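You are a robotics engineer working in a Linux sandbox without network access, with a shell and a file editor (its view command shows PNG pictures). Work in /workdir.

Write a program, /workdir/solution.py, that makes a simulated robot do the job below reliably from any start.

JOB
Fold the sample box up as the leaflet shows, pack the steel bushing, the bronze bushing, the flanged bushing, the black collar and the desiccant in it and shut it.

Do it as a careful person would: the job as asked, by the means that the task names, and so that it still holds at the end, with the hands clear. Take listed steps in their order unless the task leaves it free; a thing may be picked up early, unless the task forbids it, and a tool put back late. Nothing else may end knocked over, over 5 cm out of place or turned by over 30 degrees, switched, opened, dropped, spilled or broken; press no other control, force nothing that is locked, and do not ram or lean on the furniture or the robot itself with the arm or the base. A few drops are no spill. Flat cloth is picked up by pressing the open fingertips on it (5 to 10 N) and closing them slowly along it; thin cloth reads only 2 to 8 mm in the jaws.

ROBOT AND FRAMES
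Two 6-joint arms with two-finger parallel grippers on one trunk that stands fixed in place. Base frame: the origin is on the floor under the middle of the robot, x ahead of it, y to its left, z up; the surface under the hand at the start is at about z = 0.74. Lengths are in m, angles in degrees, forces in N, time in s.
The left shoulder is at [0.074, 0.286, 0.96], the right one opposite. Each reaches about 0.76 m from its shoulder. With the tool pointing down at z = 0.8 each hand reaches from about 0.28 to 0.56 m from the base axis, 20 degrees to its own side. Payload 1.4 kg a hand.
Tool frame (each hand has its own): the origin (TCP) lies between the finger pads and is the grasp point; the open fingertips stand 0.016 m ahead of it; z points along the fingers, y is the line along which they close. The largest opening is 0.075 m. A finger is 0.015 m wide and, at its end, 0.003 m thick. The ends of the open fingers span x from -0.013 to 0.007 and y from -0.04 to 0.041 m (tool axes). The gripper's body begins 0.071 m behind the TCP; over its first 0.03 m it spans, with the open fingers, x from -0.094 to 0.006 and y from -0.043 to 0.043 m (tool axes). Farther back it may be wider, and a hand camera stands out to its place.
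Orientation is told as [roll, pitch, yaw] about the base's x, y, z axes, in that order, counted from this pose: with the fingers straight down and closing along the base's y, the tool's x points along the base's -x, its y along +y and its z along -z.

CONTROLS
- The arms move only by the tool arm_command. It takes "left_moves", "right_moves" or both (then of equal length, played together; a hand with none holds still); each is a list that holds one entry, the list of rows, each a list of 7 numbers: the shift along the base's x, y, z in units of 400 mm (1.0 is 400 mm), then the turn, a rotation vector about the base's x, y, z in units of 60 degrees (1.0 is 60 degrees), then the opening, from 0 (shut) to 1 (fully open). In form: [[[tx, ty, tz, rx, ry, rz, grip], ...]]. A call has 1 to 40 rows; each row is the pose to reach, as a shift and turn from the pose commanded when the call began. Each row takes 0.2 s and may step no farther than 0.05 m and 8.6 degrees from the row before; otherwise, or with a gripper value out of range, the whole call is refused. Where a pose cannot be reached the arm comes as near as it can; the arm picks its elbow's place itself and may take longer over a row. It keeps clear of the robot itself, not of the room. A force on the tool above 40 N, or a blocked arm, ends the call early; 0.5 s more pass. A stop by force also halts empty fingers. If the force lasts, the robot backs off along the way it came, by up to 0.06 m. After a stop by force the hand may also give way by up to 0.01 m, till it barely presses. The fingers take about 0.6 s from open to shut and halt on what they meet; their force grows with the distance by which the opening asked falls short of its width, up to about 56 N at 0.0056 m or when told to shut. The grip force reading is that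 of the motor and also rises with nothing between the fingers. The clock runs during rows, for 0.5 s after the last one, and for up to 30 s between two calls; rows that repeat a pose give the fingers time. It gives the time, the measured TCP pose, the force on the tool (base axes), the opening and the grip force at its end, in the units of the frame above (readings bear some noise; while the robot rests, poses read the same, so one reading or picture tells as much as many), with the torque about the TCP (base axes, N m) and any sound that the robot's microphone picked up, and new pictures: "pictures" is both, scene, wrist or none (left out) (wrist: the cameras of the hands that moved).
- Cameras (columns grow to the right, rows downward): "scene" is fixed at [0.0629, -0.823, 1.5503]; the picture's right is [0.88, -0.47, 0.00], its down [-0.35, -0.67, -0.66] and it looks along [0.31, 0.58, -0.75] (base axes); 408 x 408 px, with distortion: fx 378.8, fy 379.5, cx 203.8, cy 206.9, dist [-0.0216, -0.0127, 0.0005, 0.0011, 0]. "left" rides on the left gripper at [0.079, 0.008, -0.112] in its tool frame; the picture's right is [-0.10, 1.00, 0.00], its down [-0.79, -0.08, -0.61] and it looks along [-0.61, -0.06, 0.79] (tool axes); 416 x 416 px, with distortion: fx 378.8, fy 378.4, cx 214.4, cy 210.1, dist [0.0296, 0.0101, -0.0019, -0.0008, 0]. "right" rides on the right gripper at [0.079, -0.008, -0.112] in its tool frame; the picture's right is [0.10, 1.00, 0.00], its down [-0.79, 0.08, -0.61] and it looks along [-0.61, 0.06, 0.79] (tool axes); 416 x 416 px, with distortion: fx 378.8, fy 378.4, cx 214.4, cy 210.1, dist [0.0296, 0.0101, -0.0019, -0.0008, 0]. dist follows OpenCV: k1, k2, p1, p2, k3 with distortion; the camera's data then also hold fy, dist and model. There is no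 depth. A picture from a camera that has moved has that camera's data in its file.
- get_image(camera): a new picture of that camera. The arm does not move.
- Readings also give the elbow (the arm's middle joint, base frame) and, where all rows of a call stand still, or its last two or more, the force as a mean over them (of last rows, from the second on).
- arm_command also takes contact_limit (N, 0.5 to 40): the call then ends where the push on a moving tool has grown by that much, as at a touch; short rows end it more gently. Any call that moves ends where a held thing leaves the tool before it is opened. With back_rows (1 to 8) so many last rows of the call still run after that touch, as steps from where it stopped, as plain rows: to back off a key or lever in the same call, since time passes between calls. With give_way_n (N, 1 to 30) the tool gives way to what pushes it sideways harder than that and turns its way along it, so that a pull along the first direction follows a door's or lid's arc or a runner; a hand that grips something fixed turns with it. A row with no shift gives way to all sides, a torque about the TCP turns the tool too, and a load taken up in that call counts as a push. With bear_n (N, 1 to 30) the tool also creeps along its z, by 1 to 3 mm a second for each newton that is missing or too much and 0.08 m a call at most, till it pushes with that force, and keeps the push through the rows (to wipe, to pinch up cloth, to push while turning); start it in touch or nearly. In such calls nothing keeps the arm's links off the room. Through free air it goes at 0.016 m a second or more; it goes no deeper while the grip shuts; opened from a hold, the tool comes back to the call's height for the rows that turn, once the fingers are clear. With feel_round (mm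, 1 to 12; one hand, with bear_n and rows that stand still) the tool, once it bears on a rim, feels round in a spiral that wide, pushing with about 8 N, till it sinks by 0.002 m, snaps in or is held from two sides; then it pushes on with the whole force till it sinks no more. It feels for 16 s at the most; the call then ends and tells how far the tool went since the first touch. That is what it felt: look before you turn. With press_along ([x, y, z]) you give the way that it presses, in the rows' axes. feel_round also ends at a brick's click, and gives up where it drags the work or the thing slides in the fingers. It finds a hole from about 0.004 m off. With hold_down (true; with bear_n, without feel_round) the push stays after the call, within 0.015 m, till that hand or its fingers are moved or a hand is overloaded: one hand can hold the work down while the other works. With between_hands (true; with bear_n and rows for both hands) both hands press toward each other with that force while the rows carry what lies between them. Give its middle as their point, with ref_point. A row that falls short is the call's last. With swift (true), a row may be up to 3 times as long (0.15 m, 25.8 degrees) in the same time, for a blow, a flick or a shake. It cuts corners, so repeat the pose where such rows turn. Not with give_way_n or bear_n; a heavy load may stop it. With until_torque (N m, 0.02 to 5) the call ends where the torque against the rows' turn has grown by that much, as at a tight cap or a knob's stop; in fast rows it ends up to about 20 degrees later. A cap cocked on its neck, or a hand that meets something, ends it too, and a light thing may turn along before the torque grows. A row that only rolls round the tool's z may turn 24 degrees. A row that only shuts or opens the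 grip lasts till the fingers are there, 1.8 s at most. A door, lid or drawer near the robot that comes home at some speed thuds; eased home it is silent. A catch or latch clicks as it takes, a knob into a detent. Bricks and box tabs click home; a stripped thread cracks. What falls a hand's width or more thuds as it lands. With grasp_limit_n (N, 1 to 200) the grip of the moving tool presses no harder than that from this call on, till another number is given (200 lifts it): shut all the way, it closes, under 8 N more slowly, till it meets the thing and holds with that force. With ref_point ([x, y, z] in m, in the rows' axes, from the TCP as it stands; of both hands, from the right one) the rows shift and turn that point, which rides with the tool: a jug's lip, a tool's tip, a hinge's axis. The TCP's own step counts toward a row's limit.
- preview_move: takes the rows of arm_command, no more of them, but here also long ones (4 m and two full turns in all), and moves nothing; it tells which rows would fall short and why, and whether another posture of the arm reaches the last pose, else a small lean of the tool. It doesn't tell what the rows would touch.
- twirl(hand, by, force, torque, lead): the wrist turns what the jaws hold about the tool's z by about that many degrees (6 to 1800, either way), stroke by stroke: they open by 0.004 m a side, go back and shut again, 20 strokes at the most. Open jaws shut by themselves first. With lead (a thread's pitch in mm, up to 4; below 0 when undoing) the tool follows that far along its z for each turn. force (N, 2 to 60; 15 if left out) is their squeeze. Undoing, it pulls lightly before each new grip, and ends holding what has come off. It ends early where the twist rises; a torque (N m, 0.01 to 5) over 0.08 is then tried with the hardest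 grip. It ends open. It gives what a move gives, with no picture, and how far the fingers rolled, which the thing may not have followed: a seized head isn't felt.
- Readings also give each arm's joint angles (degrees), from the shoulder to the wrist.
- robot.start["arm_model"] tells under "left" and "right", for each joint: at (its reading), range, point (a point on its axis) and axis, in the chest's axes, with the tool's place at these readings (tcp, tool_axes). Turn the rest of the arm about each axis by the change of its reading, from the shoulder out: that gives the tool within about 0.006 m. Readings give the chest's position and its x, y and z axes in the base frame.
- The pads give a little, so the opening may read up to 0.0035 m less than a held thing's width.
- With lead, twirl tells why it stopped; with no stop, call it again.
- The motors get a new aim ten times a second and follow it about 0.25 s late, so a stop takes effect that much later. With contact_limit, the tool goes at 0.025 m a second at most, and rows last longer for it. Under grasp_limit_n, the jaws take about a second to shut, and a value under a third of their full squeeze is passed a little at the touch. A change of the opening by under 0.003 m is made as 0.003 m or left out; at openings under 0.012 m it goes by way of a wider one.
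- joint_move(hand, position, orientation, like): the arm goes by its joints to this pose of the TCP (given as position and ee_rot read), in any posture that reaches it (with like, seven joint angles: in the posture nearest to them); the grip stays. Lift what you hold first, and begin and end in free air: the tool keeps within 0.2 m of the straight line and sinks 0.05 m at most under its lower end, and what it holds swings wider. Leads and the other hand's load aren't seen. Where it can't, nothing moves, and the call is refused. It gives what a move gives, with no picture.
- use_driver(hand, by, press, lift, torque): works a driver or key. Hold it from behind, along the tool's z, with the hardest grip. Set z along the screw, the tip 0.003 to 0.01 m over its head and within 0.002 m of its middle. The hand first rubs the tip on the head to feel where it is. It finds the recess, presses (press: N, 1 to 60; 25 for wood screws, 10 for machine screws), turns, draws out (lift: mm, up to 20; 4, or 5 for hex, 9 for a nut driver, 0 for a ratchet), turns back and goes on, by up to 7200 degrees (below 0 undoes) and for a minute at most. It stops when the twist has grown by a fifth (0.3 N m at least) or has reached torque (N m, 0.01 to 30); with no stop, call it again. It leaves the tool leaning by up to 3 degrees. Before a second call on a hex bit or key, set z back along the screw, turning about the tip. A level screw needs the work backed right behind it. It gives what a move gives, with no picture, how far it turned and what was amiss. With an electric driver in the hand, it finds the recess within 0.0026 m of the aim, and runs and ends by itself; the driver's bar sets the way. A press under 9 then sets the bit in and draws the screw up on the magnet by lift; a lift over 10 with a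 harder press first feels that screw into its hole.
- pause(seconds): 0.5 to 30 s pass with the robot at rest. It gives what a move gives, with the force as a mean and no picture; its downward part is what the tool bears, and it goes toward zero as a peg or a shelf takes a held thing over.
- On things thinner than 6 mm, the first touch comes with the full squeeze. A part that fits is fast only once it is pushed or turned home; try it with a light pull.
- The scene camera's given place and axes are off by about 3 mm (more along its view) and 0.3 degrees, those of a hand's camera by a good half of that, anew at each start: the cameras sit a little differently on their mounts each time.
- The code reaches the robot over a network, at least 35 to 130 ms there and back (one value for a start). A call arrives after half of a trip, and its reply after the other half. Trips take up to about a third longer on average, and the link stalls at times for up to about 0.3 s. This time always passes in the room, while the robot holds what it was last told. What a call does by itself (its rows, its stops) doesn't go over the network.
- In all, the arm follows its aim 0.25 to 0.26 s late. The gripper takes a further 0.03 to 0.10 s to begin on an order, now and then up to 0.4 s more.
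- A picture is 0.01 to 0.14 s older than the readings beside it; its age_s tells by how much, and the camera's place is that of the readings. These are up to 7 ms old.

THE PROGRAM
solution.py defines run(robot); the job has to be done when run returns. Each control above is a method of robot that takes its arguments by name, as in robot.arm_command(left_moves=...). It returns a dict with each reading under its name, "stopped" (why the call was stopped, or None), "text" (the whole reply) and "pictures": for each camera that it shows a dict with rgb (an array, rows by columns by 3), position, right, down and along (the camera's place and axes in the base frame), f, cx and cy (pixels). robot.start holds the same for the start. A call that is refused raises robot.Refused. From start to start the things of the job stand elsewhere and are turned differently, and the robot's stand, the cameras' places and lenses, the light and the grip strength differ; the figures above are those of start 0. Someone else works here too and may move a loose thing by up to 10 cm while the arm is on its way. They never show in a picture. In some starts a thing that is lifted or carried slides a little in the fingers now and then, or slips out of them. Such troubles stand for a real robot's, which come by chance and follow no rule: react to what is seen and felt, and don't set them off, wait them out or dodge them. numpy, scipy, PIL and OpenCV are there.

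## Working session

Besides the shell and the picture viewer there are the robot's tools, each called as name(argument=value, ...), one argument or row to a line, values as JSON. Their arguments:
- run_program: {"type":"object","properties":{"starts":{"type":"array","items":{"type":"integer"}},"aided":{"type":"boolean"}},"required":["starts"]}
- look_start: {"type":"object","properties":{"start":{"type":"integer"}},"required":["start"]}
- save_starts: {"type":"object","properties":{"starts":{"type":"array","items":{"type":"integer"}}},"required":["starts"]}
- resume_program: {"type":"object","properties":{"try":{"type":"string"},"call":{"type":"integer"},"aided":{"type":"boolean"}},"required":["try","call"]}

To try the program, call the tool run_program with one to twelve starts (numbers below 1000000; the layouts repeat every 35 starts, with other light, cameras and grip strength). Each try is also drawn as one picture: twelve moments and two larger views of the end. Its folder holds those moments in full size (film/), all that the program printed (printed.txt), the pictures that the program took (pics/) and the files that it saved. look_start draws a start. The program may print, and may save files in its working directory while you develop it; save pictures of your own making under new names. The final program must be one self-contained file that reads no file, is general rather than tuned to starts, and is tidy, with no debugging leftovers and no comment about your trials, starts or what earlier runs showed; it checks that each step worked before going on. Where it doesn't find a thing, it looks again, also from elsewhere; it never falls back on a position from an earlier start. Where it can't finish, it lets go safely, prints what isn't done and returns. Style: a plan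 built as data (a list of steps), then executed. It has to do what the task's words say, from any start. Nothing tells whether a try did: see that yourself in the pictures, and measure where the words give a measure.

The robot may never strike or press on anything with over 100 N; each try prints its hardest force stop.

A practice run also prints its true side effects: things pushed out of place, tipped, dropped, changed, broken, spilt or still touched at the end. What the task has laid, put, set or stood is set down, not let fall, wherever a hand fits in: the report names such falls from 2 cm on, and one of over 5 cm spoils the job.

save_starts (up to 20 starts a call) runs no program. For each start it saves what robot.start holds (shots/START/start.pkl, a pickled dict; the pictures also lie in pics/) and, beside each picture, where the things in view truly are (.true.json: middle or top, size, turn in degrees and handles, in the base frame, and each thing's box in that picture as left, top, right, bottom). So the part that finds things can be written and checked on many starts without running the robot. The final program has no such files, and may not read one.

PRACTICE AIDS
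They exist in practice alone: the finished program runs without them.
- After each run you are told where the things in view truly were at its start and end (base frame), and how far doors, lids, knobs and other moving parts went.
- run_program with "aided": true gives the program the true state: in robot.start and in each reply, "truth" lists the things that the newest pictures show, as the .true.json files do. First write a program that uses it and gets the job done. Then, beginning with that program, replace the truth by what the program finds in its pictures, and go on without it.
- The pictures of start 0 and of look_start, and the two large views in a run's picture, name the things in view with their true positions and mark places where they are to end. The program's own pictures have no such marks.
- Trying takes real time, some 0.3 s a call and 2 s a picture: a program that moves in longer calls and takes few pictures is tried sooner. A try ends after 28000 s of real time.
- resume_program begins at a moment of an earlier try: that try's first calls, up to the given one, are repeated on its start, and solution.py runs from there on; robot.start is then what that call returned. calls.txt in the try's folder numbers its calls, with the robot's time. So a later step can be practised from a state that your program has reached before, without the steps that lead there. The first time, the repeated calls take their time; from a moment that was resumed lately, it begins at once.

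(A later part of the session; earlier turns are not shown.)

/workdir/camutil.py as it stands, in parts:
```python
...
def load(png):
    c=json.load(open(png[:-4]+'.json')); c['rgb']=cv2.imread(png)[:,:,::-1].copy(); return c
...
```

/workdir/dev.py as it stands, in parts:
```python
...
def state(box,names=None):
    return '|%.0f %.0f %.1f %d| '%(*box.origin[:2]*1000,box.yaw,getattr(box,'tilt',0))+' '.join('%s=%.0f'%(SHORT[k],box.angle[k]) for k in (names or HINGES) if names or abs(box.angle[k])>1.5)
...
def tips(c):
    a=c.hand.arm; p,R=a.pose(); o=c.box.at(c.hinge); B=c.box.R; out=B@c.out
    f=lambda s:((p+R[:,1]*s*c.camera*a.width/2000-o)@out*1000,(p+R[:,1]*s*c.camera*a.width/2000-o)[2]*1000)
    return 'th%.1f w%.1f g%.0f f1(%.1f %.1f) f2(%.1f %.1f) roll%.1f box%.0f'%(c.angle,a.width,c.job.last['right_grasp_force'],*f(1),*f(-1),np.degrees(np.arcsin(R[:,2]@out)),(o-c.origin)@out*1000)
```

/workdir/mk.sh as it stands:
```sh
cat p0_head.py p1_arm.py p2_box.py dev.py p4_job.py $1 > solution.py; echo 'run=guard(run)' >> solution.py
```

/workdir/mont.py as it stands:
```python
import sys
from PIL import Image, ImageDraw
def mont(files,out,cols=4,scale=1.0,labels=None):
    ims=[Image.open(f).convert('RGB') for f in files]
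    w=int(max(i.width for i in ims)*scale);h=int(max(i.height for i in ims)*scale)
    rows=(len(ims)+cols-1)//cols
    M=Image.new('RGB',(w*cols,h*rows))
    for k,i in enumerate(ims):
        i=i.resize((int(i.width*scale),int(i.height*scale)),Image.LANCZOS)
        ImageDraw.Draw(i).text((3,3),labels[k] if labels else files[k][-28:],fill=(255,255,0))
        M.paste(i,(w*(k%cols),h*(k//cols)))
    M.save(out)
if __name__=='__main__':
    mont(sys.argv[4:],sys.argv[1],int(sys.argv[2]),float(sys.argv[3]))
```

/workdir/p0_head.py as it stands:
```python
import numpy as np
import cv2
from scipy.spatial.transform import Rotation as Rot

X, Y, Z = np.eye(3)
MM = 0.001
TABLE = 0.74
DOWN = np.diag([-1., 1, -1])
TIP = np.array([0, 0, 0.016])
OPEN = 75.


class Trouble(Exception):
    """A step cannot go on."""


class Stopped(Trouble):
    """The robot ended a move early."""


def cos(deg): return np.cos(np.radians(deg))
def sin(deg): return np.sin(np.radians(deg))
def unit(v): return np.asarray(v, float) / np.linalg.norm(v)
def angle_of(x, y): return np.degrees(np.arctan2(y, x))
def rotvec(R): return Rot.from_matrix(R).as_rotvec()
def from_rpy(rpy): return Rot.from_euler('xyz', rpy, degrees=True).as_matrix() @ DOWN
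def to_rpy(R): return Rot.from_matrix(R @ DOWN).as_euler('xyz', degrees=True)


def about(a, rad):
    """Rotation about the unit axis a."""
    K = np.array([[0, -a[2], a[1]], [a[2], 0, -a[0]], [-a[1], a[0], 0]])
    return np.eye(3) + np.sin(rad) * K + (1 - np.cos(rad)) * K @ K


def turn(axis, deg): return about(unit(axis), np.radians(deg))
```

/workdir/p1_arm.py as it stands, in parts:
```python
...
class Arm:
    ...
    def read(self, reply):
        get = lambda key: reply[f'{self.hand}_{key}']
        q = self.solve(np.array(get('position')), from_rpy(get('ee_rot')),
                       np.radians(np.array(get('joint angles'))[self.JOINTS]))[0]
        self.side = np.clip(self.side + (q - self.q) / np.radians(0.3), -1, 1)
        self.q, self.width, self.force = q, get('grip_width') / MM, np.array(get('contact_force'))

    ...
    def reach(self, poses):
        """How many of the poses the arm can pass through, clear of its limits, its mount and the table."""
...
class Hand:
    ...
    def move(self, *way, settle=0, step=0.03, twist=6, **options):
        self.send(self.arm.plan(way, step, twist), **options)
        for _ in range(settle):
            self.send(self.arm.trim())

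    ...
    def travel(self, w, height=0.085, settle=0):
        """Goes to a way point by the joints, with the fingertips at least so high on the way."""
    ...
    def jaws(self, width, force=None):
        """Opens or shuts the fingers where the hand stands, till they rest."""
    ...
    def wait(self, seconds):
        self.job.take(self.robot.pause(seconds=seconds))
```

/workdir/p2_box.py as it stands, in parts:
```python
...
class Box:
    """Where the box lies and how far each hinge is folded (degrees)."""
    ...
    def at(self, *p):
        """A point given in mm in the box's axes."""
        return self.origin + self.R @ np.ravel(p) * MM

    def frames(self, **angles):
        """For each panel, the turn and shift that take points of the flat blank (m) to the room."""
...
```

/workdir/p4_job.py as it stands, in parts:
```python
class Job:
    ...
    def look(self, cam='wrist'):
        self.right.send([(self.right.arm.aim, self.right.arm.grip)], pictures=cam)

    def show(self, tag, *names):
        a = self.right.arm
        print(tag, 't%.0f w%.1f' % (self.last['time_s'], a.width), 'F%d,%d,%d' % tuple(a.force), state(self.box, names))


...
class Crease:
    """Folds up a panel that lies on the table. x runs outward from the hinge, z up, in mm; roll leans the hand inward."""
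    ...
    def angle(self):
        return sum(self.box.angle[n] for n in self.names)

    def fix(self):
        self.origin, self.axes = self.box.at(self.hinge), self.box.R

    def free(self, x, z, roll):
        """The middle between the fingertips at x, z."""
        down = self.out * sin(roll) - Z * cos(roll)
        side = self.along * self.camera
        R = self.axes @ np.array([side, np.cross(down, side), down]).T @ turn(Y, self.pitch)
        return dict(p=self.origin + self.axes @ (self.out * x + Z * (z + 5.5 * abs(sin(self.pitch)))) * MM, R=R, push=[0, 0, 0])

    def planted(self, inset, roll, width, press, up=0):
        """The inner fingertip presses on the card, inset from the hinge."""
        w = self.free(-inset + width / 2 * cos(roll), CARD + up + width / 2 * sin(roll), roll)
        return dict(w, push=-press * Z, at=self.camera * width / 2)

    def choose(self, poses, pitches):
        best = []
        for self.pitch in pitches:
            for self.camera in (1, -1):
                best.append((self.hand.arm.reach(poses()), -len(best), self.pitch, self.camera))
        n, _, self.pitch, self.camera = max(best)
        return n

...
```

View /workdir/v/m.png

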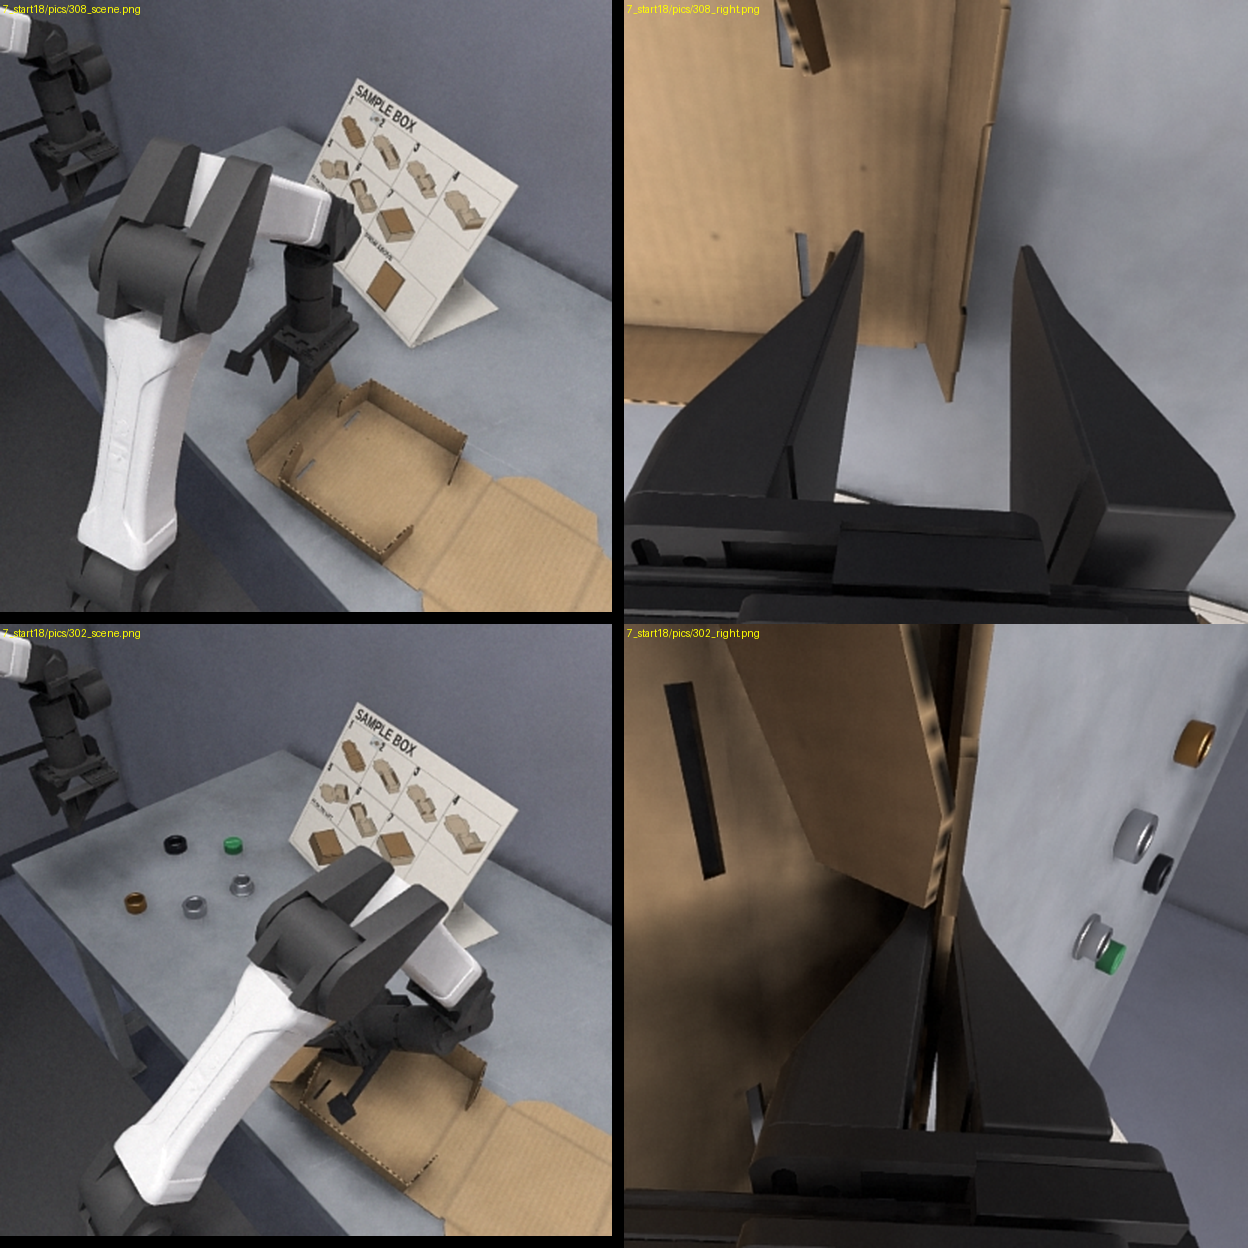

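```bash
cd /workdir && python3 -c "
import json
d=json.load(open('shots/18/pics/000_scene.true.json'))
d=d if isinstance(d,list) else d.get('things',d)
for x in d:
    if 'inner' in x['name'] or 'top' in x['name'] or x['name']=='sample box' or 'lid'==x['name'][-3:]: print(x)
" 2>&1 | cut -c1-900; ls shots/18 shots/18/pics
```

```text
{'name': 'sample box', 'centre': [0.44, -0.05, 0.741], 'size': [0.193, 0.163, 0.003], 'yaw': 172.0, 'tilt': 0, 'foot_top_z': [0.74, 0.743], 'box': [130, 206, 235, 284]}
{'name': 'sample box inner wall', 'centre': [0.461, 0.107, 0.741], 'handles': [[0.464, 0.122, 0.741]], 'moves': 'turns', 'axis': [0.99, -0.14, 0.0], 'pivot': [0.458, 0.084, 0.741], 'now': 0.0, 'shut_open': [90.0, 0.0], 'box': [114, 186, 184, 224]}
{'name': 'sample box wall top', 'centre': [0.458, 0.081, 0.741], 'moves': 'turns', 'axis': [0.99, -0.14, 0.0], 'pivot': [0.457, 0.077, 0.741], 'now': -0.0, 'shut_open': [90.0, 0.0], 'box': [122, 195, 186, 225]}
{'name': 'sample box lid', 'centre': [0.411, -0.253, 0.741], 'moves': 'turns', 'axis': [-0.99, 0.14, 0.0], 'pivot': [0.422, -0.178, 0.741], 'now': 0.0, 'shut_open': [90.0, 0.0], 'box': [178, 260, 293, 356]}
shots/18:
pics
start.pkl

shots/18/pics:
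000_left.json
000_left.png
000_left.true.json
000_right.json
000_right.png
000_right.true.json
000_scene.json
000_scene.png
000_scene.true.json
```

```bash
cd /workdir
cat > e1.py <<'E'
F=('front','top','inner')
def straddle(job, roll_max, press=20, squeeze=11, hold=10):
    hand, box = job.right, job.box
    c = Crease(job, ['front'], (-12, 81.6), (0, 1), 55.3); c.fix(); L = c.length; start = c.angle
    R, t = box.frames()['inner']
    end = (R @ np.array([0, 181.5, 0]) * MM + t - c.origin) @ box.R[:, 1] / MM
    corner = L * cos(start)
    inset = min(69 - corner, 30)
    up = L * sin(start)
    def lifted(a):
        e = np.array([inset + L * cos(a), L * sin(a)])
        roll = angle_of(*e) - np.degrees(np.arcsin(up / np.linalg.norm(e)))
        w = c.planted(inset, roll, np.sqrt(e @ e - up ** 2), press)
        return dict(w, push=w['push'] - c.axes @ c.out * press * 0.15, roll=roll)
    c.camera = -1 if (c.free(0, 0, 0)['R'][0, 0] > 0) else 1
    way = [lifted(a) for a in np.arange(start, 112, 4)]
    way = [w for w in way if w['roll'] < roll_max]
    n = hand.arm.reach(way); print('inset %.0f end %.0f n %d/%d' % (inset, end, n, len(way))); way = way[:n]
    over = min(inset, 70 - end)
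    hand.travel(dict(c.planted(over, 0, OPEN, 0, 85), grip=OPEN), height=0.095, settle=1)
    hand.move(c.planted(over, 0, OPEN, 0, 35), c.planted(inset, 0, OPEN, 0, 10), settle=1)
    hand.move(dict(c.planted(inset, 0, OPEN, 0, 2), rows=3), dict(push=-press * Z, at=c.camera * OPEN / 4, rows=3))
    hand.move(dict(p=c.planted(inset, 0, inset + corner, 0)['p'], grip=0, rows=3), dict(rows=4), grasp_limit_n=squeeze)
    print(tips(c), state(box, F))
    for i in range(0, n, 4):
        hand.move(*[dict(w, rows=3) for w in way[i:i + 4]], pictures='wrist'); print(tips(c), state(box, F))
    hand.wait(hold); job.look('both'); print(tips(c), state(box, F))
    hand.move(*way[:n // 3:-2])
    hand.move(dict(c.planted(inset, 0, OPEN, press), grip=OPEN, ramp=True, rows=5), dict(push=[0, 0, 0], rows=2), c.planted(inset, 0, OPEN, 0, 100))
    job.look('both'); job.show('up')

def run(robot):
    job=Job(robot); job.look('both'); job.show('start')
    straddle(job, 48); straddle(job, 55)
E
sh mk.sh e1.py
```

```text
(no output)
```

resume_program(
  try="037_start18",
  call=260,
  aided=true,
)

```text
start 18: the program ran to its end; ended at 642 s after 34 calls; force stops 0; side effects: none; picture: runs/038_start18/film.png
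truly, at the start (base frame, m): sample box middle [0.44, -0.05, 0.741], turned 172.0 degrees; steel bushing middle [0.452, 0.182, 0.75], turned -140.0 degrees; sample box inside top [0.439, -0.052, 0.743], turned 172.0 degrees; bronze bushing middle [0.378, 0.263, 0.75], turned -98.0 degrees; flanged bushing middle [0.555, 0.176, 0.75], turned 108.0 degrees; black collar middle [0.534, 0.37, 0.748], turned 83.0 degrees; desiccant middle [0.618, 0.286, 0.75], turned -32.0 degrees; sample box right side middle [0.321, -0.034, 0.741], turned to 0.0 degrees (shut 90.0, open 0.0); sample box right front ear middle [0.336, 0.073, 0.741], turned to -0.0 degrees (shut 90.0, open 0.0); sample box right back ear middle [0.306, -0.137, 0.741], turned to 0.0 degrees (shut 90.0, open 0.0); sample box inner wall middle [0.461, 0.107, 0.741], turned to 0.0 degrees (shut 90.0, open 0.0); sample box front wall middle [0.454, 0.054, 0.741], turned to -0.0 degrees (shut 90.0, open 0.0); sample box wall top middle [0.458, 0.081, 0.741], turned to -0.0 degrees (shut 90.0, open 0.0); sample box back wall middle [0.425, -0.154, 0.741], turned to -0.0 degrees (shut 90.0, open 0.0); sample box right lid wing middle [0.302, -0.241, 0.741], turned to 0.0 degrees (shut 90.0, open 0.0); sample box lid middle [0.411, -0.253, 0.741], turned to 0.0 degrees (shut 90.0, open 0.0)
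truly, at the end (base frame, m): sample box middle [0.421, -0.33, 0.742], turned -172.0 degrees; steel bushing middle [0.452, 0.182, 0.75], turned -140.0 degrees; sample box inside top [0.421, -0.332, 0.743], turned -172.0 degrees; bronze bushing middle [0.378, 0.263, 0.75], turned -98.0 degrees; black collar middle [0.534, 0.37, 0.748], turned 83.0 degrees; desiccant middle [0.618, 0.286, 0.75], turned -32.0 degrees; sample box inner wall middle [0.4, -0.19, 0.775], turned to 55.8 degrees (shut 90.0, open 0.0); sample box wall top middle [0.402, -0.2, 0.752], turned to 4.1 degrees (shut 90.0, open 0.0); sample box right front ear middle [0.336, -0.257, 0.771], turned to 77.6 degrees (shut 90.0, open 0.0); sample box front wall middle [0.406, -0.226, 0.746], turned to 12.0 degrees (shut 90.0, open 0.0); sample box left front ear middle [0.48, -0.237, 0.769], turned to 79.9 degrees (shut 90.0, open 0.0); sample box right side middle [0.32, -0.345, 0.765], turned to 77.1 degrees (shut 90.0, open 0.0); sample box left side middle [0.52, -0.315, 0.765], turned to 80.9 degrees (shut 90.0, open 0.0); sample box right back ear middle [0.358, -0.423, 0.77], turned to 80.5 degrees (shut 90.0, open 0.0); sample box left back ear middle [0.507, -0.402, 0.769], turned to 78.3 degrees (shut 90.0, open 0.0); sample box back wall middle [0.437, -0.434, 0.742], turned to -0.1 degrees (shut 90.0, open 0.0)
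truly, parts that move: sample box right side turns from 90 (shut) to 0 (open) degrees: 0 at the start, 0 to 79.2 on the way, 77.1 at the end; sample box right front ear turns from 90 (shut) to 0 (open) degrees: -0 at the start, -0 to 79.7 on the way, 77.6 at the end; sample box right back ear turns from 90 (shut) to 0 (open) degrees: 0 at the start, 0 to 81.1 on the way, 80.5 at the end; sample box inner wall turns from 90 (shut) to 0 (open) degrees: 0 at the start, 0 to 135.6 on the way, 55.8 at the end; sample box front wall turns from 90 (shut) to 0 (open) degrees: -0 at the start, -0.2 to 51.7 on the way, 12 at the end; sample box wall top turns from 90 (shut) to 0 (open) degrees: -0 at the start, -0.5 to 11.7 on the way, 4.1 at the end; sample box back wall turns from 90 (shut) to 0 (open) degrees: -0 at the start, -1.1 to -0 on the way, -0.1 at the end; sample box right lid wing turns from 90 (shut) to 0 (open) degrees: 0 at the start, 0 to 0 on the way, 0 at the end
start t567 w40.2 F-1,0,-1 |412 -295 8.3 0| in=74 ns=79 nfe=77 nbe=81 fs=85 ffe=79 fbe=78
inset 14 end 67 n 15/15
th0.0 w64.4 g14 f1(-6.9 -0.0) f2(57.5 -0.8) roll-0.7 box-5 |413 -300 8.4 0| fr=-0 top=4 in=87
th11.5 w63.6 g11 f1(-10.0 0.9) f2(53.0 9.9) roll8.2 box-5 |413 -300 8.4 0| fr=12 top=4 in=88
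th21.2 w57.7 g9 f1(-6.5 0.5) f2(47.6 20.7) roll20.5 box-8 |414 -303 8.3 0| fr=21 top=5 in=90
th9.5 w34.3 g0 f1(-0.4 -0.5) f2(28.4 18.1) roll32.8 box-11 |414 -306 8.3 0| fr=10 top=10 in=136
th4.2 w0.0 g43 f1(-1.3 -1.4) f2(-1.3 -1.4) roll39.8 box-9 |414 -304 8.4 0| fr=4 top=5 in=83
th4.3 w0.0 g43 f1(-1.2 -1.4) f2(-1.2 -1.4) roll40.1 box-10 |414 -304 8.4 0| fr=4 top=5 in=82
up t603 w74.9 F0,0,-2 |414 -306 9.0 0| fr=6 in=38 ns=77 nfe=78 nbe=80 fs=81 ffe=80 fbe=78
inset 14 end 88 n 17/17
th0.8 w49.5 g5 f1(12.2 0.1) f2(61.6 -2.1) roll-2.6 box-25 |421 -330 8.5 1| fr=1 top=7 in=73
th9.7 w45.6 g8 f1(9.0 1.8) f2(54.3 6.9) roll6.3 box-24 |421 -330 8.6 0| fr=10 top=8 in=81
th21.4 w45.6 g8 f1(6.3 2.7) f2(49.6 17.0) roll18.3 box-25 |421 -330 8.5 0| fr=21 top=9 in=81
th34.2 w45.2 g8 f1(3.4 3.2) f2(42.1 26.6) roll31.2 box-24 |421 -330 8.6 0| fr=34 top=10 in=81
th47.9 w45.2 g7 f1(0.7 2.6) f2(32.7 34.4) roll44.8 box-24 |421 -330 8.6 0| fr=48 top=10 in=81
th51.4 w45.2 g8 f1(0.2 2.5) f2(30.2 36.2) roll48.3 box-25 |421 -330 8.4 0| fr=51 top=10 in=81
th51.7 w45.2 g7 f1(0.3 2.4) f2(30.2 36.4) roll48.6 box-25 |421 -330 8.4 0| fr=52 top=10 in=81
up t642 w74.9 F0,-2,-1 |421 -330 8.4 0| fr=12 top=4 in=56 ns=77 nfe=78 nbe=80 fs=81 ffe=80 fbe=78
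```

```bash
cd /workdir; ls runs/038_start18/pics/*.png | tr '\n' ' '; cat runs/038_start18/calls.txt | tail -36 | tr '\n' ';'
```

```text
runs/038_start18/pics/311_right.png runs/038_start18/pics/311_scene.png runs/038_start18/pics/314_right.png runs/038_start18/pics/314_scene.png runs/038_start18/pics/321_right.png runs/038_start18/pics/322_right.png runs/038_start18/pics/323_right.png runs/038_start18/pics/324_right.png runs/038_start18/pics/326_right.png runs/038_start18/pics/326_scene.png runs/038_start18/pics/329_right.png runs/038_start18/pics/329_scene.png runs/038_start18/pics/336_right.png runs/038_start18/pics/337_right.png runs/038_start18/pics/338_right.png runs/038_start18/pics/339_right.png runs/038_start18/pics/340_right.png runs/038_start18/pics/342_right.png runs/038_start18/pics/342_scene.png runs/038_start18/pics/345_right.png runs/038_start18/pics/345_scene.png 259 563.8 s arm_command;260 564.5 s arm_command;261 565.3 s joint_move;262 566.1 s joint_move;263 566.8 s arm_command;264 567.8 s arm_command;265 568.6 s arm_command;266 569.9 s arm_command;267 570.7 s arm_command;268 572.5 s arm_command;269 574.4 s arm_command;270 577.4 s arm_command;271 580.4 s arm_command;272 583.4 s arm_command;273 585.7 s arm_command;274 596.3 s pause;275 597.0 s arm_command;276 599.5 s arm_command;277 602.3 s arm_command;278 603.0 s arm_command;279 604.0 s arm_command;280 604.8 s arm_command;281 606.4 s arm_command;282 607.1 s arm_command;283 608.9 s arm_command;284 610.9 s arm_command;285 613.8 s arm_command;286 616.8 s arm_command;287 619.8 s arm_command;288 622.8 s arm_command;289 623.9 s arm_command;290 634.5 s pause;291 635.2 s arm_command;292 638.0 s arm_command;293 640.8 s arm_command;294 641.6 s arm_command;
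```

```bash
cd /workdir && P=runs/038_start18/pics; python3 mont.py v/m.png 3 1 $P/321_right.png $P/322_right.png $P/323_right.png $P/336_right.png $P/342_right.png $P/342_scene.png
```

```text
(no output)
```

View /workdir/v/m.png

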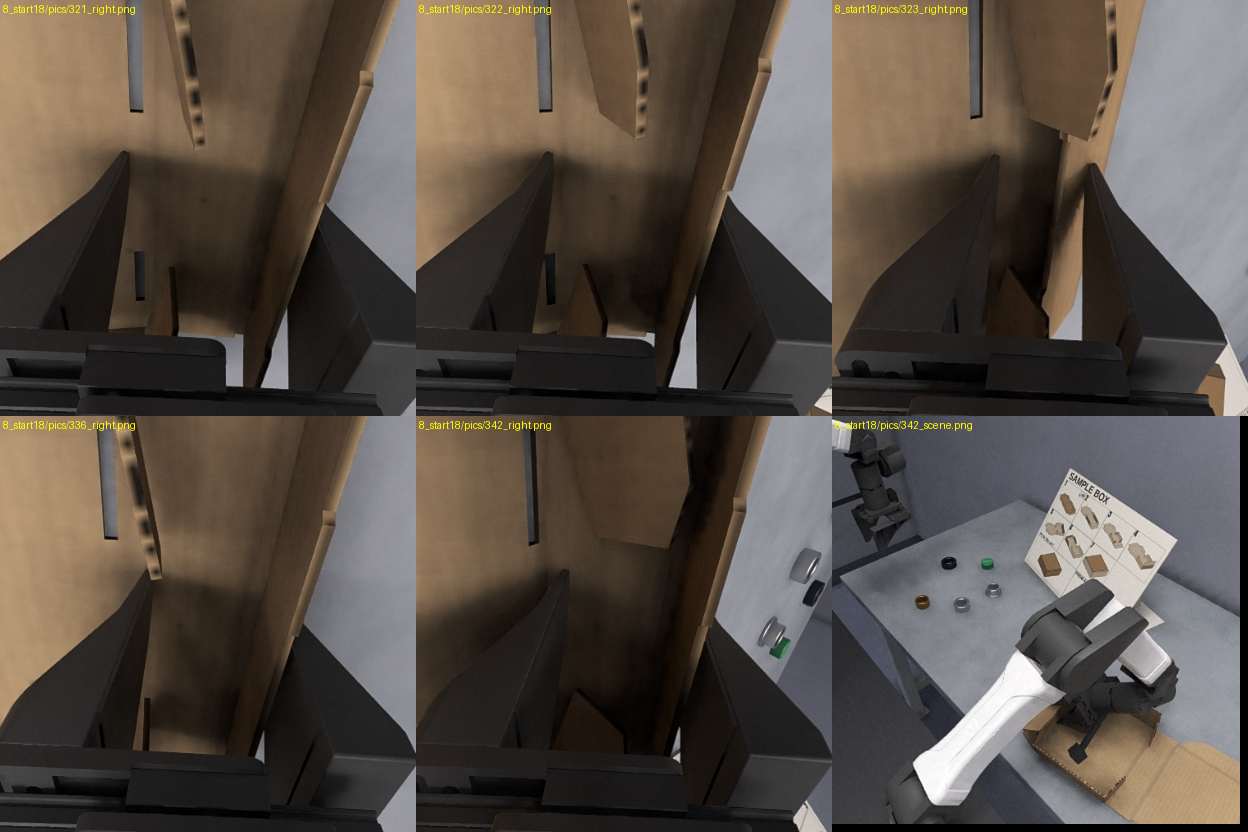

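```bash
cd /workdir
cat > e1.py <<'E'
F=('front','top','inner')
def straddle(job, roll_max, press=20, squeeze=8, hold=10):
    hand, box = job.right, job.box
    c = Crease(job, ['front'], (-12, 81.6), (0, 1), 55.3); c.fix(); L = c.length; start = c.angle
    R, t = box.frames()['inner']
    end = (R @ np.array([0, 181.5, 0]) * MM + t - c.origin) @ box.R[:, 1] / MM
    corner = L * cos(start)
    inset = min(69 - corner, 30)
    up = L * sin(start)
    roll0 = -3 if start < 5 else -1.5
    def lifted(a):
        e = np.array([inset + L * cos(a), L * sin(a)])
        roll = angle_of(*e) - np.degrees(np.arcsin(up / np.linalg.norm(e))) + roll0
        w = c.planted(inset, roll, np.sqrt(e @ e - up ** 2), press)
        return dict(w, push=w['push'] - c.axes @ c.out * press * 0.15, roll=roll, a=a)
    c.camera = -1 if (c.free(0, 0, 0)['R'][0, 0] > 0) else 1
    way = [lifted(a) for a in np.arange(start, 112, 4)]
    way = [w for w in way if w['roll'] < roll_max]
    n = hand.arm.reach(way); print('inset %.0f end %.0f n %d/%d' % (inset, end, n, len(way))); way = way[:n]
    over = min(inset, 70 - end)
    hand.travel(dict(c.planted(over, 0, OPEN, 0, 85), grip=OPEN), height=0.095, settle=1)
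    hand.move(c.planted(over, 0, OPEN, 0, 35), c.planted(inset, roll0, OPEN, 0, 10), settle=1)
    hand.move(dict(c.planted(inset, roll0, OPEN, 0, 2), rows=3), dict(push=-press * Z, at=c.camera * OPEN / 4, rows=3))
    hand.move(dict(p=c.planted(inset, roll0, inset + corner, 0)['p'], grip=0, rows=3), dict(rows=4), grasp_limit_n=squeeze)
    print(tips(c), state(box, F))
    for i in range(0, n, 6):
        hand.move(*[dict(w, rows=3) for w in way[i:i + 6]], pictures='wrist'); print(tips(c), state(box, F))
    hand.wait(hold); job.look('both'); print(tips(c), state(box, F))
    back = [w for w in way if w['a'] > max(start, 0.64 * (way[-1]['a'] - 10)) + 3][::-1]
    hand.move(*back[::2], back[-1])
    hand.move(dict(push=[0, 0, 0], rows=2), dict(p=hand.arm.goal[0] + 0.003 * Z, grip=OPEN, rows=4), c.planted(inset, 0, OPEN, 0, 100))
    job.look('both'); job.show('up')

def run(robot):
    job=Job(robot); job.look('both'); job.show('start')
    straddle(job, 19); straddle(job, 55); straddle(job, 55)
E
sh mk.sh e1.py
```

```text
(no output)
```

resume_program(
  try="037_start18",
  call=260,
  aided=true,
)

```text
start 18: the program ran to its end; ended at 671 s after 44 calls; force stops 0; side effects: none; picture: runs/039_start18/film.png
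truly, at the start (base frame, m): sample box middle [0.44, -0.05, 0.741], turned 172.0 degrees; steel bushing middle [0.452, 0.182, 0.75], turned -140.0 degrees; sample box inside top [0.439, -0.052, 0.743], turned 172.0 degrees; bronze bushing middle [0.378, 0.263, 0.75], turned -98.0 degrees; flanged bushing middle [0.555, 0.176, 0.75], turned 108.0 degrees; black collar middle [0.534, 0.37, 0.748], turned 83.0 degrees; desiccant middle [0.618, 0.286, 0.75], turned -32.0 degrees; sample box right side middle [0.321, -0.034, 0.741], turned to 0.0 degrees (shut 90.0, open 0.0); sample box right front ear middle [0.336, 0.073, 0.741], turned to -0.0 degrees (shut 90.0, open 0.0); sample box right back ear middle [0.306, -0.137, 0.741], turned to 0.0 degrees (shut 90.0, open 0.0); sample box inner wall middle [0.461, 0.107, 0.741], turned to 0.0 degrees (shut 90.0, open 0.0); sample box front wall middle [0.454, 0.054, 0.741], turned to -0.0 degrees (shut 90.0, open 0.0); sample box wall top middle [0.458, 0.081, 0.741], turned to -0.0 degrees (shut 90.0, open 0.0); sample box back wall middle [0.425, -0.154, 0.741], turned to -0.0 degrees (shut 90.0, open 0.0); sample box right lid wing middle [0.302, -0.241, 0.741], turned to 0.0 degrees (shut 90.0, open 0.0); sample box lid middle [0.411, -0.253, 0.741], turned to 0.0 degrees (shut 90.0, open 0.0)
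truly, at the end (base frame, m): sample box middle [0.415, -0.315, 0.741], turned -172.0 degrees; steel bushing middle [0.452, 0.182, 0.75], turned -140.0 degrees; sample box inside top [0.415, -0.317, 0.743], turned -172.0 degrees; bronze bushing middle [0.378, 0.263, 0.75], turned -98.0 degrees; black collar middle [0.534, 0.37, 0.748], turned 83.0 degrees; desiccant middle [0.618, 0.286, 0.75], turned -32.0 degrees; sample box inner wall middle [0.402, -0.23, 0.807], turned to 68.6 degrees (shut 90.0, open 0.0); sample box wall top middle [0.4, -0.215, 0.788], turned to -0.4 degrees (shut 90.0, open 0.0); sample box front wall middle [0.402, -0.225, 0.763], turned to 67.0 degrees (shut 90.0, open 0.0); sample box right front ear middle [0.324, -0.25, 0.775], turned to 91.1 degrees (shut 90.0, open 0.0); sample box left front ear middle [0.481, -0.227, 0.774], turned to 91.3 degrees (shut 90.0, open 0.0); sample box right side middle [0.309, -0.331, 0.763], turned to 64.0 degrees (shut 90.0, open 0.0); sample box left side middle [0.519, -0.3, 0.764], turned to 68.6 degrees (shut 90.0, open 0.0); sample box right back ear middle [0.345, -0.409, 0.774], turned to 80.5 degrees (shut 90.0, open 0.0); sample box left back ear middle [0.507, -0.386, 0.773], turned to 78.3 degrees (shut 90.0, open 0.0); sample box back wall middle [0.43, -0.419, 0.742], turned to 0.0 degrees (shut 90.0, open 0.0)
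truly, parts that move: sample box right side turns from 90 (shut) to 0 (open) degrees: 0 at the start, 0 to 79 on the way, 64 at the end; sample box right front ear turns from 90 (shut) to 0 (open) degrees: -0 at the start, -0 to 152.6 on the way, 91.1 at the end; sample box right back ear turns from 90 (shut) to 0 (open) degrees: 0 at the start, 0 to 80.6 on the way, 80.5 at the end; sample box inner wall turns from 90 (shut) to 0 (open) degrees: 0 at the start, 0 to 84.3 on the way, 68.6 at the end; sample box front wall turns from 90 (shut) to 0 (open) degrees: -0 at the start, -0 to 114.3 on the way, 67 at the end; sample box wall top turns from 90 (shut) to 0 (open) degrees: -0 at the start, -1.8 to 3.9 on the way, -0.4 at the end; sample box back wall turns from 90 (shut) to 0 (open) degrees: -0 at the start, -0 to -0 on the way, 0 at the end; sample box right lid wing turns from 90 (shut) to 0 (open) degrees: 0 at the start, 0 to 0 on the way, 0 at the end
start t567 w40.2 F0,0,-1 |412 -295 8.3 0| in=74 ns=79 nfe=77 nbe=81 fs=85 ffe=79 fbe=78
inset 14 end 67 n 7/7
th0.6 w69.4 g7 f1(-7.4 0.1) f2(61.9 -2.4) roll-2.1 box-5 |414 -300 7.8 0| fr=1 top=2 in=78
th17.2 w59.7 g7 f1(-6.7 0.9) f2(51.8 13.1) roll11.8 box-6 |415 -301 7.9 0| fr=17 top=4 in=84
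th20.6 w59.7 g6 f1(-7.1 0.4) f2(50.6 15.8) roll14.9 box-6 |415 -301 7.9 0| fr=21 top=4 in=84
th20.9 w59.3 g6 f1(-7.0 0.4) f2(50.2 16.0) roll15.2 box-6 |415 -301 8.1 0| fr=21 top=4 in=84
up t596 w74.9 F0,-1,-2 |415 -303 7.9 0| fr=9 in=74 ns=79 nfe=77 nbe=81 fs=85 ffe=79 fbe=78
inset 14 end 60 n 18/18
th8.6 w71.0 g7 f1(-15.0 0.1) f2(55.9 -2.3) roll-1.9 box1 |415 -302 8.1 0| fr=9 top=2 in=81
th29.3 w68.6 g4 f1(-18.4 0.4) f2(48.5 15.6) roll12.8 box1 |415 -302 8.1 0| fr=29 top=2 in=80
th54.6 w63.6 g5 f1(-20.7 -0.7) f2(33.5 32.6) roll31.5 box1 |415 -302 8.0 0| fr=55 top=2 in=80
th80.5 w56.2 g3 f1(-22.6 -2.4) f2(12.4 41.6) roll51.5 box1 |415 -302 8.0 0| fr=80 top=2 in=80
th81.2 w55.8 g4 f1(-22.5 -2.4) f2(11.8 41.6) roll52.0 box1 |415 -302 8.1 0| fr=81 top=2 in=80
up t634 w74.9 F1,0,-2 |414 -308 8.2 0| fr=46 in=74 ns=76 nfe=78 nbe=81 fs=81 ffe=80 fbe=78
inset 30 end 15 n 17/17
th46.1 w65.1 g8 f1(-28.2 -0.2) f2(36.9 -2.3) roll-1.9 box1 |414 -306 8.2 0| fr=46 top=1 in=76
th91.5 w33.1 g8 f1(-30.1 0.7) f2(2.8 4.1) roll6.0 box2 |414 -306 8.4 0| fr=92 top=-0 in=57
th104.0 w31.6 g4 f1(-33.2 -0.1) f2(-3.1 9.6) roll17.9 box2 |414 -306 8.4 0| fr=104 top=0 in=51
th110.3 w30.8 g3 f1(-34.1 -0.5) f2(-6.2 12.6) roll25.2 box1 |414 -306 8.2 0| fr=110 top=1 in=50
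th114.3 w28.5 g4 f1(-34.0 -0.5) f2(-8.5 12.1) roll26.3 box1 |414 -307 8.2 0| fr=114 top=-2 in=46
up t671 w74.9 F0,0,-1 |415 -315 8.4 0| fr=67 in=69 ns=64 nfe=91 nbe=80 fs=69 ffe=91 fbe=78
```

```bash
cd /workdir
awk '$2>628 && $2<640' runs/039_start18/calls.txt | tr '\n' ';'
python3 - <<'E'
s=open('/workdir/e1.py').read()
i=s.index('def run(')
open('/workdir/p4_job.py','a').write('\n'+s[:i])
E
cat > e1.py <<'E'
def lock(job, rho=36, x=-8):
    hand, box = job.right, job.box
    b = Box(); b.origin, b.yaw = box.origin.copy(), box.yaw
    f0, t0, i0 = (box.angle[k] for k in F)
    R = b.R @ turn(Z, 0) @ DOWN
    def tip(p, w): return dict(p=p + b.R[:, 1] * (w / 2 + 1) * MM, R=R, grip=w)
    def on(f, i, off=0):
        Q, t = b.frames(front=f, top=t0, inner=i)['inner']
        return Q @ np.array([x, 135.4 + rho, -off]) * MM + t
    W = 58
    hand.travel(tip(on(f0, i0, 12) + 0.02 * Z, W), height=0.11, settle=1)
    hand.move(tip(on(f0, i0, 10), W), settle=1)
    for s in (0.25, 0.5, 0.75, 1):
        hand.move(*[tip(on(f0 + (88 - f0) * u, i0 + (112 - t0 - i0) * u), W) for u in np.linspace(s - 0.25, s, 6)[1:]], step=0.004, pictures='both'); job.show('s%.2f' % s, *F)
    for y, z, w in ((44, 34, 46), (48, 24, 38), (60, 16, 24), (70, 12, 13)):
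        hand.move(dict(tip(b.at(x, y, z), w), rows=5, ramp=True), dict(rows=2), pictures='both', grasp_limit_n=25); job.show('yz', *F, 'near side', 'far side')
    hand.jaws(0, 56); job.look('both'); job.show('shut', *F, 'near side', 'far side'); print(job.last['text'][-300:])
    hand.move(dict(grip=40, rows=3), dict(p=hand.arm.goal[0] + 0.09 * Z)); job.look('both'); job.show('up')

def run(robot):
    job=Job(robot); job.look('both'); job.show('start')
    lock(job)
E
sh mk.sh e1.py
```

```text
288 630.2 s arm_command;289 633.2 s arm_command;290 634.0 s arm_command;291 635.0 s arm_command;292 635.7 s arm_command;293 636.9 s arm_command;294 637.8 s arm_command;295 639.5 s arm_command;
```

resume_program(
  try="039_start18",
  call=290,
  aided=true,
)

```text
start 18: the program ran to its end; ended at 666 s after 21 calls; force stops 0; side effects: none; picture: runs/040_start18/film.png
truly, at the start (base frame, m): sample box middle [0.44, -0.05, 0.741], turned 172.0 degrees; steel bushing middle [0.452, 0.182, 0.75], turned -140.0 degrees; sample box inside top [0.439, -0.052, 0.743], turned 172.0 degrees; bronze bushing middle [0.378, 0.263, 0.75], turned -98.0 degrees; flanged bushing middle [0.555, 0.176, 0.75], turned 108.0 degrees; black collar middle [0.534, 0.37, 0.748], turned 83.0 degrees; desiccant middle [0.618, 0.286, 0.75], turned -32.0 degrees; sample box right side middle [0.321, -0.034, 0.741], turned to 0.0 degrees (shut 90.0, open 0.0); sample box right front ear middle [0.336, 0.073, 0.741], turned to -0.0 degrees (shut 90.0, open 0.0); sample box right back ear middle [0.306, -0.137, 0.741], turned to 0.0 degrees (shut 90.0, open 0.0); sample box inner wall middle [0.461, 0.107, 0.741], turned to 0.0 degrees (shut 90.0, open 0.0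); sample box front wall middle [0.454, 0.054, 0.741], turned to -0.0 degrees (shut 90.0, open 0.0); sample box wall top middle [0.458, 0.081, 0.741], turned to -0.0 degrees (shut 90.0, open 0.0); sample box back wall middle [0.425, -0.154, 0.741], turned to -0.0 degrees (shut 90.0, open 0.0); sample box right lid wing middle [0.302, -0.241, 0.741], turned to 0.0 degrees (shut 90.0, open 0.0); sample box lid middle [0.411, -0.253, 0.741], turned to 0.0 degrees (shut 90.0, open 0.0)
truly, at the end (base frame, m): sample box middle [0.419, -0.333, 0.741], turned -172.0 degrees; steel bushing middle [0.452, 0.182, 0.75], turned -140.0 degrees; sample box inside top [0.42, -0.334, 0.743], turned -172.0 degrees; bronze bushing middle [0.378, 0.263, 0.75], turned -98.0 degrees; black collar middle [0.534, 0.37, 0.748], turned 83.0 degrees; desiccant middle [0.618, 0.286, 0.75], turned -32.0 degrees; sample box inner wall middle [0.405, -0.23, 0.801], turned to 74.0 degrees (shut 90.0, open 0.0); sample box wall top middle [0.403, -0.219, 0.779], turned to 1.5 degrees (shut 90.0, open 0.0); sample box front wall middle [0.405, -0.236, 0.759], turned to 48.6 degrees (shut 90.0, open 0.0); sample box right front ear middle [0.335, -0.26, 0.77], turned to 78.2 degrees (shut 90.0, open 0.0); sample box left front ear middle [0.477, -0.242, 0.767], turned to 82.7 degrees (shut 90.0, open 0.0); sample box right side middle [0.32, -0.347, 0.765], turned to 79.6 degrees (shut 90.0, open 0.0); sample box left side middle [0.517, -0.319, 0.765], turned to 85.0 degrees (shut 90.0, open 0.0); sample box right back ear middle [0.357, -0.425, 0.769], turned to 80.5 degrees (shut 90.0, open 0.0); sample box left back ear middle [0.503, -0.405, 0.767], turned to 78.4 degrees (shut 90.0, open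 0.0); sample box back wall middle [0.435, -0.437, 0.741], turned to 0.0 degrees (shut 90.0, open 0.0)
truly, parts that move: sample box right side turns from 90 (shut) to 0 (open) degrees: 0 at the start, 0 to 92.3 on the way, 79.6 at the end; sample box right front ear turns from 90 (shut) to 0 (open) degrees: -0 at the start, -0 to 121.9 on the way, 78.2 at the end; sample box right back ear turns from 90 (shut) to 0 (open) degrees: 0 at the start, 0 to 80.6 on the way, 80.5 at the end; sample box inner wall turns from 90 (shut) to 0 (open) degrees: 0 at the start, 0 to 116.6 on the way, 74 at the end; sample box front wall turns from 90 (shut) to 0 (open) degrees: -0 at the start, -0 to 85.9 on the way, 48.6 at the end; sample box wall top turns from 90 (shut) to 0 (open) degrees: -0 at the start, -4.9 to 5.4 on the way, 1.5 at the end; sample box back wall turns from 90 (shut) to 0 (open) degrees: -0 at the start, -0 to -0 on the way, 0 at the end; sample box right lid wing turns from 90 (shut) to 0 (open) degrees: 0 at the start, 0 to 0.7 on the way, 0.7 at the end
start t636 w74.9 F0,0,-1 |414 -308 8.2 0| fr=46 in=74 ns=76 nfe=78 nbe=81 fs=81 ffe=80 fbe=78
s0.25 t643 w58.5 F4,3,-1 |417 -320 8.2 0| fr=47 top=2 in=84
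s0.50 t645 w58.5 F0,0,2 |417 -325 8.4 0| fr=49 top=3 in=95
s0.75 t646 w58.5 F-1,2,6 |417 -326 8.4 0| fr=57 top=4 in=100
s1.00 t648 w58.9 F0,0,9 |417 -326 8.4 0| fr=72 top=4 in=100
yz t650 w44.9 F0,0,10 |417 -326 8.4 0| fr=84 top=5 in=106 ns=92 fs=86
yz t652 w38.2 F0,0,15 |417 -326 8.4 0| fr=83 top=5 in=107 ns=92 fs=86
yz t654 w31.6 F-1,-2,19 |417 -326 8.4 0| fr=83 top=2 in=110 ns=92 fs=86
yz t656 w30.4 F-1,-2,22 |417 -326 8.4 0| fr=82 top=2 in=111 ns=92 fs=86
shut t663 w24.6 F-2,-1,22 |417 -326 8.2 0| fr=86 top=-5 in=117 ns=92 fs=86
asp_force: 55.4
right_joint angles: [12.7, 34.7, 0.0, 102.4, 41.5, 98.4, -0.3]
right_elbow: [0.226, -0.263, 1.1771]
right joints allow a turn about the tool's z of: [120.0, -120.0]
chest position: [-0.0004, 0.0001, 0.9602]
chest axes: [[1.0, 0.0, 0.0003], [0.0, 1.0, -0.0002], [-0.0003, 0.0002, 1.0]]
up t666 w40.6 F0,0,-2 |419 -333 8.3 0| fr=49 in=74 ns=80 nfe=78 nbe=80 fs=85 ffe=83 fbe=78
```

```bash
cd /workdir && P=runs/040_start18/pics; ls $P/*right.png | tr '\n' ' '; L=($(ls $P/*right.png)); S=($(ls $P/*scene.png)); python3 mont.py v/m.png 3 1 ${L[3]} ${L[5]} ${L[6]} ${L[9]} ${L[10]} ${S[10]}
```

```text
runs/040_start18/pics/345_right.png runs/040_start18/pics/348_right.png runs/040_start18/pics/354_right.png runs/040_start18/pics/355_right.png runs/040_start18/pics/356_right.png runs/040_start18/pics/357_right.png runs/040_start18/pics/358_right.png runs/040_start18/pics/359_right.png runs/040_start18/pics/360_right.png runs/040_start18/pics/361_right.png runs/040_start18/pics/364_right.png runs/040_start18/pics/366_right.png 
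```

View /workdir/v/m.png

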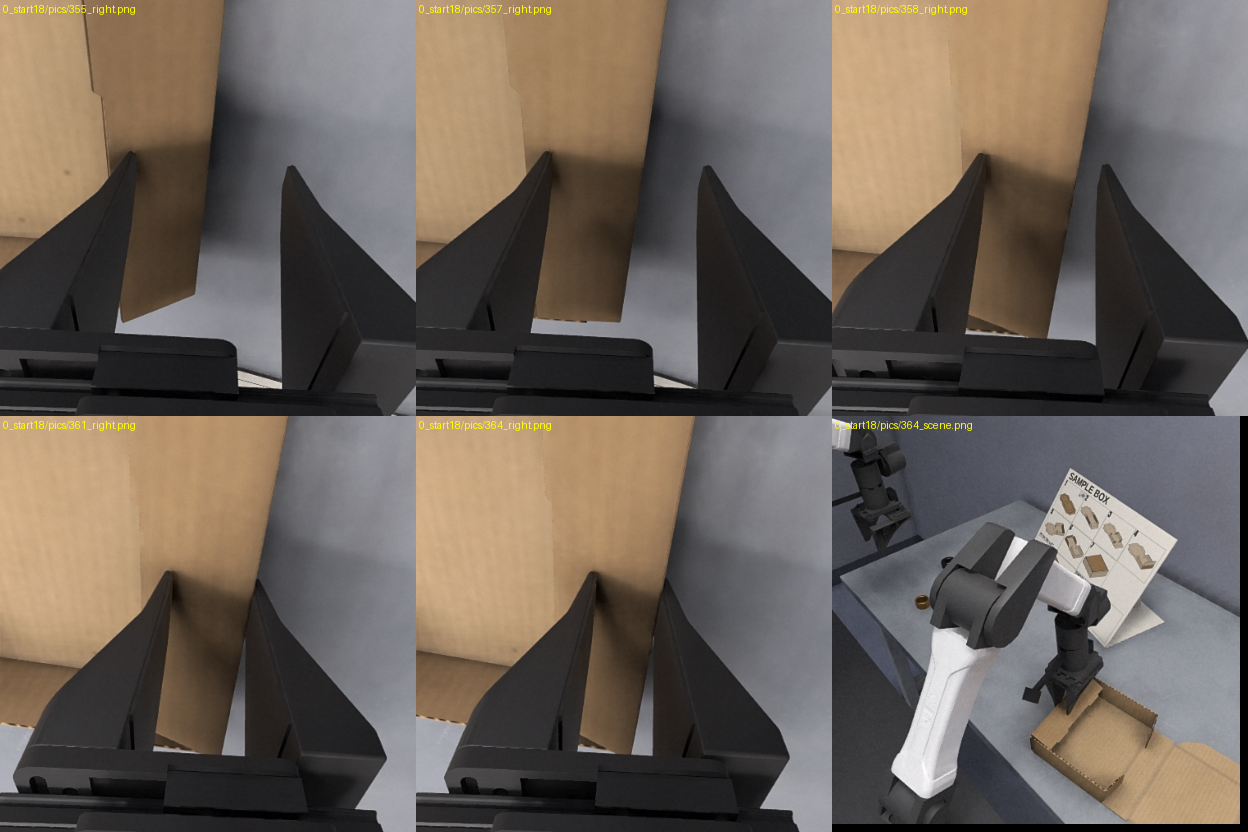

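```bash
cd /workdir
cat > e1.py <<'E'
def run(robot):
    job=Job(robot); job.look('both'); hand=job.right; box=job.box
    c=Crease(job,['far side'],(96.5,0),(1,0),47.3)
    def cycle(seq):
        c.fix(); r=26
        lean=lambda a: dict(c.free(r*cos(a), r*sin(a), a-90), push=-3*Z, at=0)
        a=c.angle
        c.choose(lambda:[lean(x) for x in (a,90,110,60,45)],(0,8,-8))
        hand.travel(dict(c.free(r*cos(a),65,0),grip=36),settle=1); hand.move(dict(lean(a),push=[0,0,0])); hand.jaws(0,25); log=''
        for b,h in seq:
            hand.move(*[lean(x) for x in np.linspace(a,b,8)[1:]]); a=b
            if h: hand.wait(h)
            job.look('both'); log+=' %.0f/%d'%(c.angle,h)
        hand.move(dict(grip=60,push=[0,0,0],rows=3),c.free(10,80,0)); job.look('both'); r0=c.angle; hand.wait(20); job.look('both'); print(log,'-> %.1f %.1f'%(r0,c.angle))
    cycle([(45,10),(60,0)])
    cycle([(90,10),(75,0)])
    cycle([(50,1),(90,10),(75,0)])
    cycle([(90,30),(75,0)])
    cycle([(105,10),(80,0)])
E
sh mk.sh e1.py
```

```text
(no output)
```

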